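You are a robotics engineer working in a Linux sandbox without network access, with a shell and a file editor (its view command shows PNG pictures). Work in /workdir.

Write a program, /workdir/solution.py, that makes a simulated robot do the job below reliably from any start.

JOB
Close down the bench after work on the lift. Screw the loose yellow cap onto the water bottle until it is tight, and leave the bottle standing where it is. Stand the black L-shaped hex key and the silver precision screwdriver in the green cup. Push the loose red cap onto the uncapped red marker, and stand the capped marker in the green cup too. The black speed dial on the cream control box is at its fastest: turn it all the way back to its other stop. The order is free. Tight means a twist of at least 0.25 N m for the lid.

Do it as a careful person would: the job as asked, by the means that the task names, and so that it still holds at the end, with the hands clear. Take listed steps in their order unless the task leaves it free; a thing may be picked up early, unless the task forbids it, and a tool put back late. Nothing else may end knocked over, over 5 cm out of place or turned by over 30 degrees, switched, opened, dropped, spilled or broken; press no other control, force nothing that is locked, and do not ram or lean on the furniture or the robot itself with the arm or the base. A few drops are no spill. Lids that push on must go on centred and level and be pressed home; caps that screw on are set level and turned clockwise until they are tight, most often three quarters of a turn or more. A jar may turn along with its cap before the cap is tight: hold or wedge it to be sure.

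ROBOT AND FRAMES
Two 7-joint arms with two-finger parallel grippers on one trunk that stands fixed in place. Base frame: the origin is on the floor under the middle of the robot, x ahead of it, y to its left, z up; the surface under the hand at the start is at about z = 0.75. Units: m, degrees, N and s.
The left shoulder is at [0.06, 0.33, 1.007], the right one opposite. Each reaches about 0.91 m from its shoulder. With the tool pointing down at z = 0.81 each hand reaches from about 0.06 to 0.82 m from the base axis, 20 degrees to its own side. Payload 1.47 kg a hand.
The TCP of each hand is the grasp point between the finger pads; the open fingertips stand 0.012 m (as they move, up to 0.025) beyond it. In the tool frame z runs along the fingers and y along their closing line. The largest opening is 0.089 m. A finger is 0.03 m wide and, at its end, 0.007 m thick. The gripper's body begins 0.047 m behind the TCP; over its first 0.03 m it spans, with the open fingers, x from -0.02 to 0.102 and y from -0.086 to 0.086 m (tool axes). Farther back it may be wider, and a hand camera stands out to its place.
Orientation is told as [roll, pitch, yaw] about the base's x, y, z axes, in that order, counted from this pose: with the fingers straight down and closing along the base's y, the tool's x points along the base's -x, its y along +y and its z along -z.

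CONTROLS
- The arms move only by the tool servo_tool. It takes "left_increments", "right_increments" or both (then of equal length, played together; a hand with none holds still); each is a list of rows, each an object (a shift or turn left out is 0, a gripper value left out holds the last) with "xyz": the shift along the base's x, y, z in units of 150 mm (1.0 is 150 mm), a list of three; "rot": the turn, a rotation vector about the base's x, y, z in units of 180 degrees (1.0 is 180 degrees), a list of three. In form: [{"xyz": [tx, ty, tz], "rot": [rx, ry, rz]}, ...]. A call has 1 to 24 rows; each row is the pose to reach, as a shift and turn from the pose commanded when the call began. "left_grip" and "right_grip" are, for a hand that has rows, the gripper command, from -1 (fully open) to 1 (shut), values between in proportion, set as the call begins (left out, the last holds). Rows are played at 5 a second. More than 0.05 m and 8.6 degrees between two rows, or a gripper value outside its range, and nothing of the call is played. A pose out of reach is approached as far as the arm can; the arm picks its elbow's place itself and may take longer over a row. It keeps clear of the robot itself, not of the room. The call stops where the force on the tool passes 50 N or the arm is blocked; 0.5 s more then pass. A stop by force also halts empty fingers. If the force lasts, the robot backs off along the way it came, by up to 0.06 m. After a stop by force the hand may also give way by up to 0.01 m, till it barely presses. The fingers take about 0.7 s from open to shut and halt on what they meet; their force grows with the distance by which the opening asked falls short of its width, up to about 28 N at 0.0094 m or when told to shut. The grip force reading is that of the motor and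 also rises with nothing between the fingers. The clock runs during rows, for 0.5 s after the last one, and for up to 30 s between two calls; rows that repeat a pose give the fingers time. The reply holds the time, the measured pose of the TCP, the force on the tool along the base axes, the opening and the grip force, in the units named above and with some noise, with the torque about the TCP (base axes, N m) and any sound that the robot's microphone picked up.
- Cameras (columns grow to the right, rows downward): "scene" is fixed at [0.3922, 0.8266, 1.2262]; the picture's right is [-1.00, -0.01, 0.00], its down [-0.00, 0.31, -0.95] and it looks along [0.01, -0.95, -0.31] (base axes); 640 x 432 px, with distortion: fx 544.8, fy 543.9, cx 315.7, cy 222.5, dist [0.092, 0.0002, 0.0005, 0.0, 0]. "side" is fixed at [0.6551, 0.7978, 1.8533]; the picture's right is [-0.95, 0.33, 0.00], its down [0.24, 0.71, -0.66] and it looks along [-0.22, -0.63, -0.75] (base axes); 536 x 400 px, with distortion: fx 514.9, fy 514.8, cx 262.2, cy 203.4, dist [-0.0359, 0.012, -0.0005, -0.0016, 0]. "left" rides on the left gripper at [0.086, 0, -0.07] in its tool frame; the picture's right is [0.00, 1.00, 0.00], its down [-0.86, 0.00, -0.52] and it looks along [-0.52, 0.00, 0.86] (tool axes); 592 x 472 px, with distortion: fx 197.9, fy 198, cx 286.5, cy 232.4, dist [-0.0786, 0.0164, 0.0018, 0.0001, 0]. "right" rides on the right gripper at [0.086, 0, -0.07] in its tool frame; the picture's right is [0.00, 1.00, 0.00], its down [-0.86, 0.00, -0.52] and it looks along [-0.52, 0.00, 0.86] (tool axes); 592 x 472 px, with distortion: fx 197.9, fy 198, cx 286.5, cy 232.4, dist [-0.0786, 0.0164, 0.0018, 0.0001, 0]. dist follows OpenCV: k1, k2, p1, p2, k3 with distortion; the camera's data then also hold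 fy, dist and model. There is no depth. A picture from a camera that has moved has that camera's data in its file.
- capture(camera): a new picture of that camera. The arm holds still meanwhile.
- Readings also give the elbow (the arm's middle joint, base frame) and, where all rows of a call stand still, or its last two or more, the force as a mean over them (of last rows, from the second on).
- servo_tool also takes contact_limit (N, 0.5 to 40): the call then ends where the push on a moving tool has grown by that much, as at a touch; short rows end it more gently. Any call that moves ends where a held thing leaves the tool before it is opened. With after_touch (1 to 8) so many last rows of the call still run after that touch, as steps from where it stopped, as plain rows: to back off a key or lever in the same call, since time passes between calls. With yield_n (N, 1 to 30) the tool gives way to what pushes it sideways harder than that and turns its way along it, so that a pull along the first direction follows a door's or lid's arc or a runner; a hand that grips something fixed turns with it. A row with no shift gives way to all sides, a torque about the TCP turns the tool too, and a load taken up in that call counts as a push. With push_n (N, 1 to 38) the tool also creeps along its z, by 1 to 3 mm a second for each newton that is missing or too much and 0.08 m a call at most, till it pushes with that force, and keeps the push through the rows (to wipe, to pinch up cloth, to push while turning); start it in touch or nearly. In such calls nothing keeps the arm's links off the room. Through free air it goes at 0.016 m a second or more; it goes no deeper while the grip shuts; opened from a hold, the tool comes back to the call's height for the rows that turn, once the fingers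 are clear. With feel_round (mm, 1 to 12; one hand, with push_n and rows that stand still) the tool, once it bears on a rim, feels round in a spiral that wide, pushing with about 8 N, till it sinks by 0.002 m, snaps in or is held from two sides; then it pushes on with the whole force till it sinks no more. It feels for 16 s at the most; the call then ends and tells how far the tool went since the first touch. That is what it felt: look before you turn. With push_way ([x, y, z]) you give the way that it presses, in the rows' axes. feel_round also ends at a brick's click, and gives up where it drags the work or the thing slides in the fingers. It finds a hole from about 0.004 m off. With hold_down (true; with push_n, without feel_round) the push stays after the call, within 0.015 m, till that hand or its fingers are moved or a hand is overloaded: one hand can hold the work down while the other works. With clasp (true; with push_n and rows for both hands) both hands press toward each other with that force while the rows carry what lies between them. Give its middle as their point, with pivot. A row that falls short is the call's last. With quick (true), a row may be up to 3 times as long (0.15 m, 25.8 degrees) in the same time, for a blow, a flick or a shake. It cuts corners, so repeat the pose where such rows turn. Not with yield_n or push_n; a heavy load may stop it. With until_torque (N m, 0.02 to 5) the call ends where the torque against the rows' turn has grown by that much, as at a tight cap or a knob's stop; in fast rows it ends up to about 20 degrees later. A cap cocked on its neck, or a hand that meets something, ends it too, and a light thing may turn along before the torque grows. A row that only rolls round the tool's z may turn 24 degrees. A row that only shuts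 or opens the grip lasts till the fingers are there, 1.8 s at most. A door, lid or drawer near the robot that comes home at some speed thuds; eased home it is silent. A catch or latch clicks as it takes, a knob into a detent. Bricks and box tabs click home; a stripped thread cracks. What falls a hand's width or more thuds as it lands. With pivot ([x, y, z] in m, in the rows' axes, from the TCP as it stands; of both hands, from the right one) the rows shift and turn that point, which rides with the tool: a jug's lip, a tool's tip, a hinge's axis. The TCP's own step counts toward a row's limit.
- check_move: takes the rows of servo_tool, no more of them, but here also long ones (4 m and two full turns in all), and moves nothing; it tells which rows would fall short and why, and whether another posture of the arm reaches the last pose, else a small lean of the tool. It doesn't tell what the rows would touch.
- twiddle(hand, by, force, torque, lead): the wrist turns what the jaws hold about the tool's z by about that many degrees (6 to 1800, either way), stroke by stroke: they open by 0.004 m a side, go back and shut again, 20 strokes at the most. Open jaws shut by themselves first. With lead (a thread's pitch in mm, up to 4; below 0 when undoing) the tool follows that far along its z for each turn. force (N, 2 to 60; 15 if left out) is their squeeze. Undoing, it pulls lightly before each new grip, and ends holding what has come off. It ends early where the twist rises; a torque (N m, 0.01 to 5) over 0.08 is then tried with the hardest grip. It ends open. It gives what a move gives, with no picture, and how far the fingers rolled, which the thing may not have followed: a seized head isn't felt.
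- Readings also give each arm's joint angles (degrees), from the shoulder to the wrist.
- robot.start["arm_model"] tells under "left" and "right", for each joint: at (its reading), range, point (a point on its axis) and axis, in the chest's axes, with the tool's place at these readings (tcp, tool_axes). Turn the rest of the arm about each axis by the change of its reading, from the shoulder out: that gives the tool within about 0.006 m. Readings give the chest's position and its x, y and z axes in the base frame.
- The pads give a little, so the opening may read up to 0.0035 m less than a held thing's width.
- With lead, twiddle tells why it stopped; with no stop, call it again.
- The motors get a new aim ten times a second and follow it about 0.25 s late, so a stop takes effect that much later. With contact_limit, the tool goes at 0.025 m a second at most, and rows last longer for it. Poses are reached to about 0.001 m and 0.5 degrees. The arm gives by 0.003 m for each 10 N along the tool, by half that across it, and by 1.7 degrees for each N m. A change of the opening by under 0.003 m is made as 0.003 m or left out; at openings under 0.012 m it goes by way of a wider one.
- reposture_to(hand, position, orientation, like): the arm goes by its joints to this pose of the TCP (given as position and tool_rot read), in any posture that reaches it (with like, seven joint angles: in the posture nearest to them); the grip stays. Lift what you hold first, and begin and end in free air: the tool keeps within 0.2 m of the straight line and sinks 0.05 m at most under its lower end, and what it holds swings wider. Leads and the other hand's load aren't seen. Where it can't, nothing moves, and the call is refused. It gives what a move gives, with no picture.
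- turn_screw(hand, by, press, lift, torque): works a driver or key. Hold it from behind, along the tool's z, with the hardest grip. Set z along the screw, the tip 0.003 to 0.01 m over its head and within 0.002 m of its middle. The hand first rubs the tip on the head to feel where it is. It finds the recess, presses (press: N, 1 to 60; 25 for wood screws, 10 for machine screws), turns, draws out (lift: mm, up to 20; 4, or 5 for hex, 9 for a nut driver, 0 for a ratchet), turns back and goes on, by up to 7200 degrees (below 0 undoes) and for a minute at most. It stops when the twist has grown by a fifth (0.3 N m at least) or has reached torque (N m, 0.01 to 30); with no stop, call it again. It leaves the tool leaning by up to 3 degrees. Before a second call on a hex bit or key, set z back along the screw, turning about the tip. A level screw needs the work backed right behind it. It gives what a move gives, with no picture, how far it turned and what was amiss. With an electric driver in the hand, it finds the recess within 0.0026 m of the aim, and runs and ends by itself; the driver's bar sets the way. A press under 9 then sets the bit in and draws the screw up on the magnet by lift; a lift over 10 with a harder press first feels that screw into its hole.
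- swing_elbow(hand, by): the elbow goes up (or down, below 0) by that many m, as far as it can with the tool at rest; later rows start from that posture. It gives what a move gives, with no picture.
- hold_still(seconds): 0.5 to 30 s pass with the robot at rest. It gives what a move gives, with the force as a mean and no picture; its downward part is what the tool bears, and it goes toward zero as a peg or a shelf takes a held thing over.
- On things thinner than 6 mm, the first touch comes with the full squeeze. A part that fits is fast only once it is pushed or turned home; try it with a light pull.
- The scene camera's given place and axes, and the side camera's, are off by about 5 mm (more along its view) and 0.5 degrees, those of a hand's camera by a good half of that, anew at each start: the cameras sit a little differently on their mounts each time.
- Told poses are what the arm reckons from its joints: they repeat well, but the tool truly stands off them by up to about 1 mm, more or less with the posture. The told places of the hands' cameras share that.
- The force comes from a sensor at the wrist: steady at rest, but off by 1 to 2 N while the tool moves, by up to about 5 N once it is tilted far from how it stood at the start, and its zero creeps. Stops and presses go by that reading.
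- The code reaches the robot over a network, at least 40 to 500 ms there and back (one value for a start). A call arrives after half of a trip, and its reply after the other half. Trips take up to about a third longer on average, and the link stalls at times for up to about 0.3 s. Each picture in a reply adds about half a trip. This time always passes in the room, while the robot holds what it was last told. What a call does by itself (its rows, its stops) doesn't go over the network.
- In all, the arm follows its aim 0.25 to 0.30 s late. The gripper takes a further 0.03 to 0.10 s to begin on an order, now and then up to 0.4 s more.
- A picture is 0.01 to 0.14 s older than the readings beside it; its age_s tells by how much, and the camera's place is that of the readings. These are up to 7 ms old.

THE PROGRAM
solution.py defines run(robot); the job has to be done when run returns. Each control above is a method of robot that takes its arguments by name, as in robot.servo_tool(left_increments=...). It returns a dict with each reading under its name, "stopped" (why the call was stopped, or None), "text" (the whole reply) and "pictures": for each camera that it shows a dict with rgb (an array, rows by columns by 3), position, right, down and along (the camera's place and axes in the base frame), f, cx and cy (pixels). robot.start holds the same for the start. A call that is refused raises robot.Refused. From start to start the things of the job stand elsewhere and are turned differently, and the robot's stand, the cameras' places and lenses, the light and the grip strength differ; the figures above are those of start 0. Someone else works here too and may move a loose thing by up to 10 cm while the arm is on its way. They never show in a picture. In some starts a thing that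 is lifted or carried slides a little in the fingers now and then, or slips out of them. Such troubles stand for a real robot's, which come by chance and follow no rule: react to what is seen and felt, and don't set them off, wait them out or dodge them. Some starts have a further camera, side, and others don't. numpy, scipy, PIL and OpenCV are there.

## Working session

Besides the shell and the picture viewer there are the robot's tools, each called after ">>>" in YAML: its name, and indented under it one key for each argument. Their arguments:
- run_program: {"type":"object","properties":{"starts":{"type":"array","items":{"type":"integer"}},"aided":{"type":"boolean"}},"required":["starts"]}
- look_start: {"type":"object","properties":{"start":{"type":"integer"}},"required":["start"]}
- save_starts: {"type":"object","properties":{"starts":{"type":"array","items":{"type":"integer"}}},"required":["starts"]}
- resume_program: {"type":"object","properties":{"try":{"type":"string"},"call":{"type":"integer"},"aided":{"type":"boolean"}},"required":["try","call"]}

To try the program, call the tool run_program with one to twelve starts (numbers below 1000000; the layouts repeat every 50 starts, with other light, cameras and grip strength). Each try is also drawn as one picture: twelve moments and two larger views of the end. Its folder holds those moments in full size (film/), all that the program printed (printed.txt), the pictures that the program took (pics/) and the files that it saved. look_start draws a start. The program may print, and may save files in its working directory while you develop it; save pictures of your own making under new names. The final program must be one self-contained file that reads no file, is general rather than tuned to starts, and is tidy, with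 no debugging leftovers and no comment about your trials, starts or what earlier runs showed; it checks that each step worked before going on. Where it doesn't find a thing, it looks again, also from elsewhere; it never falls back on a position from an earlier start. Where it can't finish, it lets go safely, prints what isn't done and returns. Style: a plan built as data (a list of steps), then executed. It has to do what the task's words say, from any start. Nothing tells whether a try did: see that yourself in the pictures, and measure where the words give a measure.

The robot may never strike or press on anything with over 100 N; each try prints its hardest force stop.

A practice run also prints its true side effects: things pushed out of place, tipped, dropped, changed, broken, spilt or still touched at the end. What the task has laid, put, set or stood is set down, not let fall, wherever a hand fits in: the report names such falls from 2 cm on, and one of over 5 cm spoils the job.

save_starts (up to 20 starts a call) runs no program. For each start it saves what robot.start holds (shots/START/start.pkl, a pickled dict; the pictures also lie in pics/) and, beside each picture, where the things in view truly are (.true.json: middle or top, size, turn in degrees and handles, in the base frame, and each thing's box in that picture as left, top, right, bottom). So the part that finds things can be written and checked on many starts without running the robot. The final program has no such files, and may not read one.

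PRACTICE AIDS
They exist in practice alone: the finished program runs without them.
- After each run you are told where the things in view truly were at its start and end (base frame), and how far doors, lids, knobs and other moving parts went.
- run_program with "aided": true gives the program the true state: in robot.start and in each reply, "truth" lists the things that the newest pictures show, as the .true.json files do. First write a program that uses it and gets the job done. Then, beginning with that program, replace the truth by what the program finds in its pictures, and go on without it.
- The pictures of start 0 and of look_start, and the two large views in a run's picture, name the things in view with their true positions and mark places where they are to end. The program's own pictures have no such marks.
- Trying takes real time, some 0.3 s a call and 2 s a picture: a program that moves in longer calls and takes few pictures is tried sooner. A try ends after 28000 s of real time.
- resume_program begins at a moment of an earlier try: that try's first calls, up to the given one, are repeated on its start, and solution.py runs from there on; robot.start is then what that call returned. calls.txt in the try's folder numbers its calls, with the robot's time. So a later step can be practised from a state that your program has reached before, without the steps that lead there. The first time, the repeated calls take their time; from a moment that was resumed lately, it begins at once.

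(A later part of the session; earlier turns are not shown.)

View /workdir/dev/m.png

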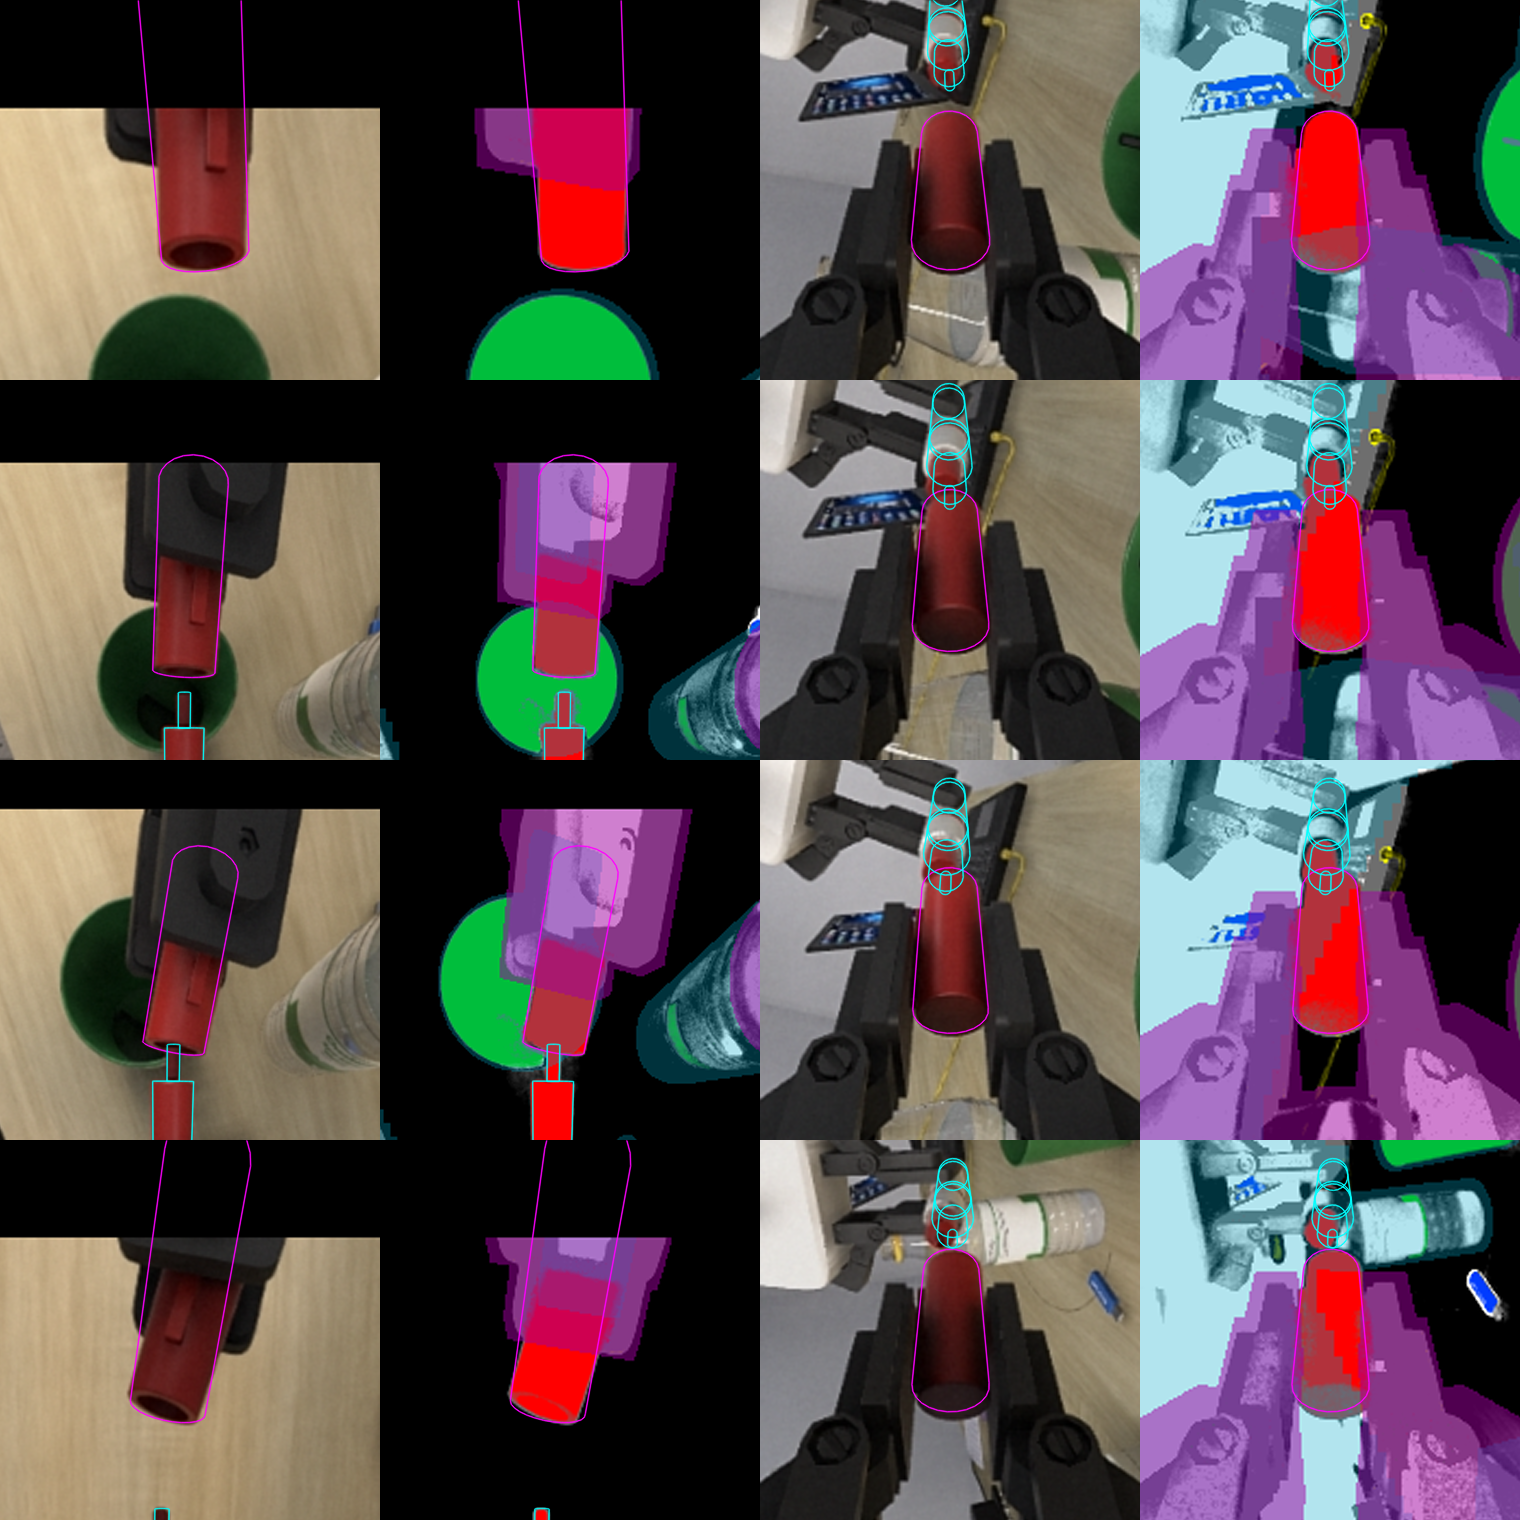

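```bash
cd /workdir && ls -la . src dev && wc -l src/*.py && cat build.sh && cat src/a_geometry.py src/b_shapes.py
```

```text
.:
total 128
drwxr-xr-x  8 agent agent  4096 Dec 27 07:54 .
drwxr-xr-x 22 root  root   4096 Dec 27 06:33 ..
-rwxr-xr-x  1 agent agent   188 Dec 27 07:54 build.sh
drwxr-xr-x  2 agent agent  4096 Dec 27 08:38 dev
drwxr-xr-x  2 agent agent  4096 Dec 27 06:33 pics
drwxr-xr-x 25 agent agent  4096 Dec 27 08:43 runs
drwxr-xr-x 32 agent agent  4096 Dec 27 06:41 shots
-rw-r--r--  1 agent agent 90532 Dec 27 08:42 solution.py
drwxr-xr-x  2 agent agent  4096 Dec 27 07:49 src
drwxr-xr-x  3 agent agent  4096 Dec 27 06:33 start0

dev:
total 4308
drwxr-xr-x 2 agent agent    4096 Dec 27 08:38 .
drwxr-xr-x 8 agent agent    4096 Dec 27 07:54 ..
-rw-r--r-- 1 agent agent    3716 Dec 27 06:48 base0.py
-rw-r--r-- 1 agent agent    2749 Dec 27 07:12 cal.py
-rw-r--r-- 1 agent agent    2634 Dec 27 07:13 cal2.py
-rw-r--r-- 1 agent agent    1678 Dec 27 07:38 cal3.py
-rw-r--r-- 1 agent agent    1612 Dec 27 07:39 cal4.py
-rw-r--r-- 1 agent agent    5828 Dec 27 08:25 debug.py
-rw-r--r-- 1 agent agent    1072 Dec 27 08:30 e1.py
-rw-r--r-- 1 agent agent    1732 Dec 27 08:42 e2.py
-rw-r--r-- 1 agent agent    1287 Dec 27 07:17 ev.py
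-rw-r--r-- 1 agent agent     948 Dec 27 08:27 exp_head.py
-rw-r--r-- 1 agent agent    3034 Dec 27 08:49 f1.txt
-rw-r--r-- 1 agent agent    2570 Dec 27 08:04 f2.txt
-rw-r--r-- 1 agent agent    6305 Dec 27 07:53 fake.py
-rw-r--r-- 1 agent agent     381 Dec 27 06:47 kin.py
-rw-r--r-- 1 agent agent 2123058 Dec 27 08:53 m.png
-rw-r--r-- 1 agent agent     724 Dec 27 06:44 mont.py
-rw-r--r-- 1 agent agent    2553 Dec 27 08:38 off.py
-rw-r--r-- 1 agent agent    1846 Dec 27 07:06 rect.py
-rw-r--r-- 1 agent agent    2611 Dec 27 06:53 rig0.py
-rw-r--r-- 1 agent agent 2151125 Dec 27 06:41 sheet.png
-rw-r--r-- 1 agent agent     398 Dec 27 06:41 sheet.py
-rw-r--r-- 1 agent agent     800 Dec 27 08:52 t1.py
-rw-r--r-- 1 agent agent     668 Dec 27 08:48 t2.py
-rw-r--r-- 1 agent agent     680 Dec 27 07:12 t3.py
-rw-r--r-- 1 agent agent     266 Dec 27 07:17 t4.py
-rw-r--r-- 1 agent agent    1226 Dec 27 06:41 tab.py
-rw-r--r-- 1 agent agent    1452 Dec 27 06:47 v1.py
-rw-r--r-- 1 agent agent    1372 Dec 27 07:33 v2.py
-rw-r--r-- 1 agent agent     979 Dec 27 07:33 v3.py
-rw-r--r-- 1 agent agent    1229 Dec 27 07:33 v4.py

src:
total 116
drwxr-xr-x 2 agent agent  4096 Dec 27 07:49 .
drwxr-xr-x 8 agent agent  4096 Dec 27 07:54 ..
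-rw-r--r-- 1 agent agent  9199 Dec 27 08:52 a_geometry.py
-rw-r--r-- 1 agent agent  5262 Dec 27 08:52 b_shapes.py
-rw-r--r-- 1 agent agent 21935 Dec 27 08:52 c_vision.py
-rw-r--r-- 1 agent agent  8598 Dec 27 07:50 d_motion.py
-rw-r--r-- 1 agent agent 12351 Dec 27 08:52 e_bench.py
-rw-r--r-- 1 agent agent  8054 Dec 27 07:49 f_handling.py
-rw-r--r-- 1 agent agent 24742 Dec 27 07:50 g_job.py
  215 src/a_geometry.py
   98 src/b_shapes.py
  388 src/c_vision.py
  173 src/d_motion.py
  239 src/e_bench.py
  148 src/f_handling.py
  462 src/g_job.py
 1723 total
#!/bin/bash
# build.sh [dev]
cd /workdir; cat src/[a-z]_*.py > solution.py; [ "$1" = dev ] && cat dev/debug.py >> solution.py; python -c "import ast;ast.parse(open('solution.py').read())"
"""Closes down the bench: caps the bottle and the marker, fills the cup, turns the dial back."""
import copy
import itertools
from dataclasses import dataclass

import cv2
import numpy as np
from scipy import ndimage
from scipy.linalg import block_diag
from scipy.optimize import least_squares
from scipy.spatial import cKDTree
from scipy.spatial.transform import Rotation

HANDS = ("left", "right")
OTHER = {"left": "right", "right": "left"}
SIDE = {"left": 1.0, "right": -1.0}
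X, Y, Z = np.eye(3)
TABLE = 0.75
FULL_OPEN = 0.089


class Trouble(Exception):
    """A step did not work; the plan may try it again."""


# ---------------------------------------------------------------- poses (4 x 4, often stacked)

def unit(v):
    v = np.asarray(v, float)
    return v / np.maximum(np.linalg.norm(v, axis=-1, keepdims=True), 1e-12)


def heading(degrees):
    a = np.radians(degrees)
    return np.stack([np.cos(a), np.sin(a), np.zeros_like(a)], -1)


def bearing(v):
    return np.degrees(np.arctan2(v[..., 1], v[..., 0]))


def pose(position=(0.0, 0.0, 0.0), rotation=np.eye(3)):
    position, rotation = np.asarray(position, float), np.asarray(rotation, float)
    T = np.zeros(np.broadcast_shapes(position.shape[:-1], rotation.shape[:-2]) + (4, 4))
    T[..., :3, :3], T[..., :3, 3], T[..., 3, 3] = rotation, position, 1.0
    return T


def turn(axis, degrees):
    vector = np.radians(np.asarray(degrees, float))[..., None] * np.asarray(axis, float)
    return pose(rotation=Rotation.from_rotvec(vector.reshape(-1, 3)).as_matrix().reshape(vector.shape + (3,)))


def frame(origin, z, x):
    """The pose at origin with its z axis along z and its x axis as near to x as can be."""
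    z, x = np.broadcast_arrays(unit(z), np.asarray(x, float))
    y = unit(np.cross(z, x))
    return pose(origin, np.stack([np.cross(y, z), y, z], -1))


def shifted(T, by):
    return pose(by) @ T


def turned(T, point, axis, degrees):
    return pose(point) @ turn(axis, degrees) @ pose(-np.asarray(point)) @ T


def apply(T, points):
    return np.asarray(points, float) @ np.swapaxes(T[..., :3, :3], -1, -2) + T[..., None, :3, 3]


def at(T, point):
    return T[..., :3, :3] @ np.asarray(point, float) + T[..., :3, 3]


def difference(A, B):
    """The shift and the rotation vector that lead from pose A to pose B."""
    spin = B[..., :3, :3] @ np.swapaxes(A[..., :3, :3], -1, -2)
    return B[..., :3, 3] - A[..., :3, 3], Rotation.from_matrix(spin).as_rotvec()


def between(A, B, step=0.04, angle=7.5):
    """Evenly spaced poses from A (left out) to B."""
    shift, spin = difference(A, B)
    n = int(max(1, np.ceil(np.linalg.norm(shift) / step), np.ceil(np.degrees(np.linalg.norm(spin)) / angle)))
    part = np.arange(1, n + 1)[:, None] / n
    return pose(A[:3, 3] + part * shift, Rotation.from_rotvec(part * spin).as_matrix() @ A[:3, :3])


FINGERS_DOWN = np.diag([-1.0, 1.0, -1.0])


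def reading_to_pose(position, angles):
    return pose(position, Rotation.from_euler("xyz", angles, degrees=True).as_matrix() @ FINGERS_DOWN)


def pose_to_reading(T):
    angles = Rotation.from_matrix(T[:3, :3] @ FINGERS_DOWN).as_euler("xyz", degrees=True)
    return T[:3, 3].tolist(), angles.tolist()


def tool(position, camera_side, lean=0.0):
    """A tool pose with its camera toward that bearing and its fingers leaning that far toward it."""
    return pose(position) @ turn(Z, camera_side) @ turn(Y, -np.asarray(lean, float)) @ frame([0, 0, 0], -Z, X)


# ---------------------------------------------------------------- the robot's shape and reach

def fingertip(opening):
    """How far the fingertips stand beyond the TCP; the linkage swings them out as it shuts."""
    return np.sqrt(0.055 ** 2 - (opening / 2 - 0.009) ** 2) - 0.0299


def finger_corners(opening):
    return np.array([(x, s * (opening / 2 + y), fingertip(opening))
                     for x in (-0.015, 0.015) for s in (-1, 1) for y in (0.0, 0.007)])


def gripper_spheres(opening):
    """Spheres (x, y, z, radius) in the tool frame that fill the hand."""
    tip, half = fingertip(opening), opening / 2
    spheres = [(0.088, 0, -0.078, 0.022), (0.06, 0, -0.105, 0.013), (-0.048, 0, -0.105, 0.024),
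               (0, 0, -0.069, 0.025), (0, 0, -0.165, 0.047), (0, 0, -0.205, 0.045), (0, 0, -0.247, 0.05)]
    for s in (-1, 1):
        for x in (-0.011, 0.0, 0.011):
            spheres += [(x, s * (half + 0.0035), tip - 0.004, 0.0045), (x, s * (half + 0.005), tip - 0.016, 0.006),
                        (x, s * (half + 0.006), tip - 0.03, 0.007)]
        spheres += [(0, s * (half + 0.006), tip - 0.046, 0.013), (0, s * (half + 0.029), tip - 0.063, 0.012),
                    (0, s * (half / 2 + 0.036), tip / 2 - 0.076, 0.012), (0, s * 0.03, -0.069, 0.025),
                    (0, s * 0.02, -0.095, 0.034), (0, s * 0.011, -0.127, 0.04)]
    return np.array(spheres)


def moved_spheres(T, spheres):
    centres = apply(T, spheres[:, :3])
    return np.concatenate([centres, np.broadcast_to(spheres[:, 3:], centres.shape[:-1] + (1,))], -1)


class Arm:
    """Kinematics of one arm; joint vectors are in radians and come in stacks."""

    def __init__(self, start, hand):
        model = start["arm_model"][hand]
        chest = np.array(start["chest position"])
        self.zero = np.radians(model["at"])
        self.low, self.high = np.radians(model["range"]).T
        self.points = np.array(model["point"]) + chest
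        self.axes = unit(model["axis"])
        self.cross = np.array([np.cross(np.eye(3), axis) for axis in self.axes])
        self.tcp = frame(np.array(model["tcp"]) + chest, model["tool_axes"][2], model["tool_axes"][0])
        self.shoulder = self.points[0]

    def forward(self, q):
        """The tool poses, and a point on and the direction of each joint's axis."""
        R, t = np.broadcast_to(np.eye(3), (len(q), 3, 3)), np.zeros((len(q), 3))
        points, axes = [], []
        for j, K in enumerate(self.cross):
            points.append(R @ self.points[j] + t)
            axes.append(R @ self.axes[j])
            angle = (q[:, j] - self.zero[j])[:, None, None]
            R = R @ (np.eye(3) + np.sin(angle) * K + (1 - np.cos(angle)) * (K @ K))
            t = points[-1] - R @ self.points[j]
        return pose(t, R) @ self.tcp, np.stack(points, 1), np.stack(axes, 1)

    def approach(self, q, goals, rounds):
        """Least-norm steps toward the goals, as the servo takes them; also gives what is left."""
        for k in range(rounds + 1):
            T, points, axes = self.forward(q)
            shift, spin = difference(T, goals)
            error = np.hstack([shift, 0.3 * spin])
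            if k < rounds:
                J = np.concatenate([np.cross(axes, T[:, None, :3, 3] - points), 0.3 * axes], 2)
                gram = np.swapaxes(J, 1, 2) @ J + 2e-4 * np.eye(6)
                step = (J @ np.linalg.solve(gram, error[..., None]))[..., 0]
                q = q + step * np.minimum(1.0, 0.35 / np.maximum(np.abs(step).max(1, keepdims=True), 1e-9))
        return q, np.linalg.norm(error, axis=1)

    def solve(self, goals):
        """Elbow-up postures for the goals, and how comfortable they are (below zero: not usable)."""
        wrist = goals[:, :3, 3] - 0.25 * goals[:, :3, 2] - self.shoulder
        q = np.tile(np.radians([0.0, 0, 0, 110, 0, 70, 0]), (len(goals), 1))
        q[:, 0] = np.arctan2(wrist[:, 1], wrist[:, 0]) * self.axes[0, 2]
        for _ in range(3):
            T, _, axes = self.forward(q)
            x, want = T[:, :3, 0], goals[:, :3, 0]
            q[:, 6] += np.arctan2(np.sum(np.cross(x, want) * axes[:, 6], 1), np.sum(x * want, 1))
            q, error = self.approach(q, goals, 6)
        q[:, 6] = (q[:, 6] + np.pi) % (2 * np.pi) - np.pi
        return q, np.where(error < 0.001, self.comfort(q), -1.0)

    def comfort(self, q):
        """The least angle left to a joint's end, or to an elbow or wrist that is straight or folded up."""
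        low = np.maximum(self.low + np.radians(5), np.radians([-180, -180, -180, 32, -180, 8, -180]))
        high = np.minimum(self.high - np.radians(5), np.radians([180, 180, 180, 160, 180, 140, 180]))
        return np.minimum(q - low, high - q).min(-1)

    def follow(self, q, path):
        """The postures that the servo passes along a path from q, or None if it would not get through."""
        postures, q = [], q[None]
        for goal in path:
            q, error = self.approach(q, goal[None], 3)
            if error[0] > 0.002 or np.minimum(q - self.low, self.high - q).min() < np.radians(3):
                return None
            postures.append(q[0])
        return np.array(postures)

    def link_spheres(self, q):
        """Spheres round the forearm and the upper arm."""
        _, points, _ = self.forward(q)
        shoulder, elbow, wrist = points[:, 1], points[:, 3], points[:, 5]
        centres = [wrist + (elbow - wrist) * part for part in np.linspace(0, 1, 7)]
        centres += [elbow + (shoulder - elbow) * part for part in (0.25, 0.5, 0.75)]
        radii = np.array([0.055, 0.06, 0.065, 0.07, 0.07, 0.07, 0.07, 0.07, 0.07, 0.07])
        return np.concatenate([np.stack(centres, 1), np.broadcast_to(radii[:, None], (len(q), len(radii), 1))], -1)


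# ---------------------------------------------------------------- what the things look like

@dataclass
class Part:
    """A convex piece of a thing: its colour cue, the points of its outline and spheres that fill it."""
    cue: str
    outline: np.ndarray
    spheres: np.ndarray


def drum(cue, low, high, radius, top_radius=None, place=np.eye(4), hollow=False):
    top_radius = radius if top_radius is None else top_radius
    circle = heading(np.arange(0.0, 360.0, 15.0 if radius < 0.02 else 7.5))
    rings = np.linspace((low, radius), (high, top_radius), 2 + int((high - low) / 0.005))
    wall = circle * rings[:, None, 1:] + Z * rings[:, None, :1]
    if hollow:
        spheres = np.pad(wall.reshape(-1, 3), ((0, 0), (0, 1)))
    elif radius < 0.01:
        inset = np.minimum(rings[:, 1] * 0.8, (high - low) / 2)
        spheres = np.pad(np.stack([np.clip(rings[:, 0], low + inset, high - inset), rings[:, 1]], 1), ((0, 0), (2, 0)))
    else:
        spheres = np.pad(np.concatenate([wall[:, ::2] * (k, k, 1) for k in (0.3, 0.65, 1.0)], 1).reshape(-1, 3),
                         ((0, 0), (0, 1)))
    return Part(cue, apply(place, wall[[0, -1]].reshape(-1, 3)), moved_spheres(place, spheres))


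def block(cue, xs, ys, zs):
    lattice = [np.linspace(a, b, 2 + int((b - a) / 0.007)) for a, b in (xs, ys, zs)]
    return Part(cue, np.array(list(itertools.product(xs, ys, zs))), np.array(list(itertools.product(*lattice, [0.0]))))


@dataclass
class Shape:
    """A thing in its own frame, z along its axis. Parts without a cue are solid but are not compared."""
    parts: list
    rests: list             # the poses in which it can rest on the bench at the origin
    least_match: float = 0.5
    round: bool = True

    def __post_init__(self):
        self.outline = np.concatenate([part.outline for part in self.parts])
        self.spheres = np.concatenate([part.spheres for part in self.parts])
        self.middle = (self.outline.min(0) + self.outline.max(0)) / 2
        self.cues = sorted({part.cue for part in self.parts} - {"", "clear"})

    def has_heading(self, T):
        return not self.round or bool(abs(T[2, 2]) < 0.9)


def lying(radius, side=Y):
    return frame((0, 0, TABLE + radius), X, side)


UPRIGHT = pose((0, 0, TABLE))
CUP_HEIGHT, CUP_FLOOR, CUP_FOOT, CUP_RIM = 0.1, 0.003, 0.027, 0.0365
BOTTLE_RADIUS, BOTTLE_HEIGHT = 0.032, 0.213
LID_RADIUS, LID_HEIGHT, LID_SEAT = 0.016, 0.013, 0.2035
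PEN_RADIUS, BARREL_END, NECK_END, MARKER_LENGTH, CAP_LENGTH = 0.009, 0.089, 0.108, 0.118, 0.046
KEY_LENGTH, KEY_ARM, KEY_RADIUS = 0.0925, 0.0335, 0.0028
DRIVER_LENGTH, DRIVER_RADIUS = 0.166, 0.0085
PANEL, KEY_TOP, DIAL_TOP, DIAL_WIDTH, DIAL_SWING = 0.045, 0.0535, 0.065, 0.007, 35.0

BARREL = [drum("red", 0.0, 0.009, PEN_RADIUS), drum("pale", 0.009, 0.059, PEN_RADIUS),
          drum("red", 0.059, 0.064, PEN_RADIUS), drum("pale", 0.064, BARREL_END, PEN_RADIUS)]
NIB = [drum("red", BARREL_END, NECK_END, 0.006), drum("red", NECK_END, MARKER_LENGTH, 0.0018)]
BOTTLE = [drum("", 0.0, 0.135, BOTTLE_RADIUS), drum("", 0.135, 0.196, BOTTLE_RADIUS, 0.013),
          drum("label", 0.02, 0.145, BOTTLE_RADIUS - 0.002)]
NECK = [drum("yellow", 0.1965, 0.2015, 0.016), drum("clear", 0.2015, BOTTLE_HEIGHT, 0.0135)]
STOP_BUTTON = pose((0.0598, 0, 0))

SHAPES = {
    "cup": Shape([drum("green", 0.0, CUP_HEIGHT, CUP_FOOT, CUP_RIM, hollow=True)], [UPRIGHT], 0.6),
    "bottle": Shape(BOTTLE + NECK, [UPRIGHT], 0.22),
    "neck": Shape(NECK, [UPRIGHT], 0.3),
    "closed bottle": Shape(BOTTLE + [drum("yellow", 0.1965, LID_SEAT + LID_HEIGHT, LID_RADIUS)], [UPRIGHT], 0.4),
    "box": Shape([block("", (-0.02, 0.103), (-0.028, 0.148), (0.0, PANEL)),
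                  block("", (-0.001, 0.027), (0.113, 0.128), (PANEL, 0.056)),
                  block("", (0.023, 0.041), (0.033, 0.051), (PANEL, KEY_TOP)),
                  block("yellow", (-0.0063, 0.0117), (0.033, 0.051), (PANEL, KEY_TOP)),
                  block("blue", (-0.0063, 0.0117), (0.0666, 0.0846), (PANEL, KEY_TOP)),
                  block("green", (0.023, 0.041), (0.0666, 0.0846), (PANEL, KEY_TOP)),
                  drum("yellow", PANEL - 0.0005, PANEL, 0.0225, place=STOP_BUTTON),
                  drum("red", PANEL, 0.065, 0.0075, place=STOP_BUTTON),
                  drum("red", 0.065, 0.075, 0.0175, 0.016, place=STOP_BUTTON),
                  drum("", 0.075, 0.082, 0.016, 0.01, place=STOP_BUTTON)], [UPRIGHT], 0.35, round=False),
    "lid": Shape([drum("yellow", 0.0, LID_HEIGHT, LID_RADIUS)], [UPRIGHT]),
    "cap": Shape([drum("red", 0.0, CAP_LENGTH, PEN_RADIUS)], [UPRIGHT, lying(PEN_RADIUS)]),
    "marker": Shape(BARREL + NIB, [lying(PEN_RADIUS)], 0.42),
    "capped marker": Shape(BARREL + [drum("red", BARREL_END, BARREL_END + CAP_LENGTH, PEN_RADIUS)],
                           [lying(PEN_RADIUS)], 0.42),
    "key": Shape([drum("steel", 0.003, KEY_LENGTH, KEY_RADIUS),
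                  drum("steel", 0.003, KEY_ARM, KEY_RADIUS, place=turn(Y, 90.0))],
                 [lying(KEY_RADIUS), lying(KEY_RADIUS, -Y)], 0.55, round=False),
    "screwdriver": Shape([drum("steel", 0.0, 0.107, DRIVER_RADIUS), drum("steel", 0.107, 0.138, DRIVER_RADIUS, 0.003),
                          drum("steel", 0.138, DRIVER_LENGTH, 0.0012)], [lying(0.0088)], 0.58),
}
```

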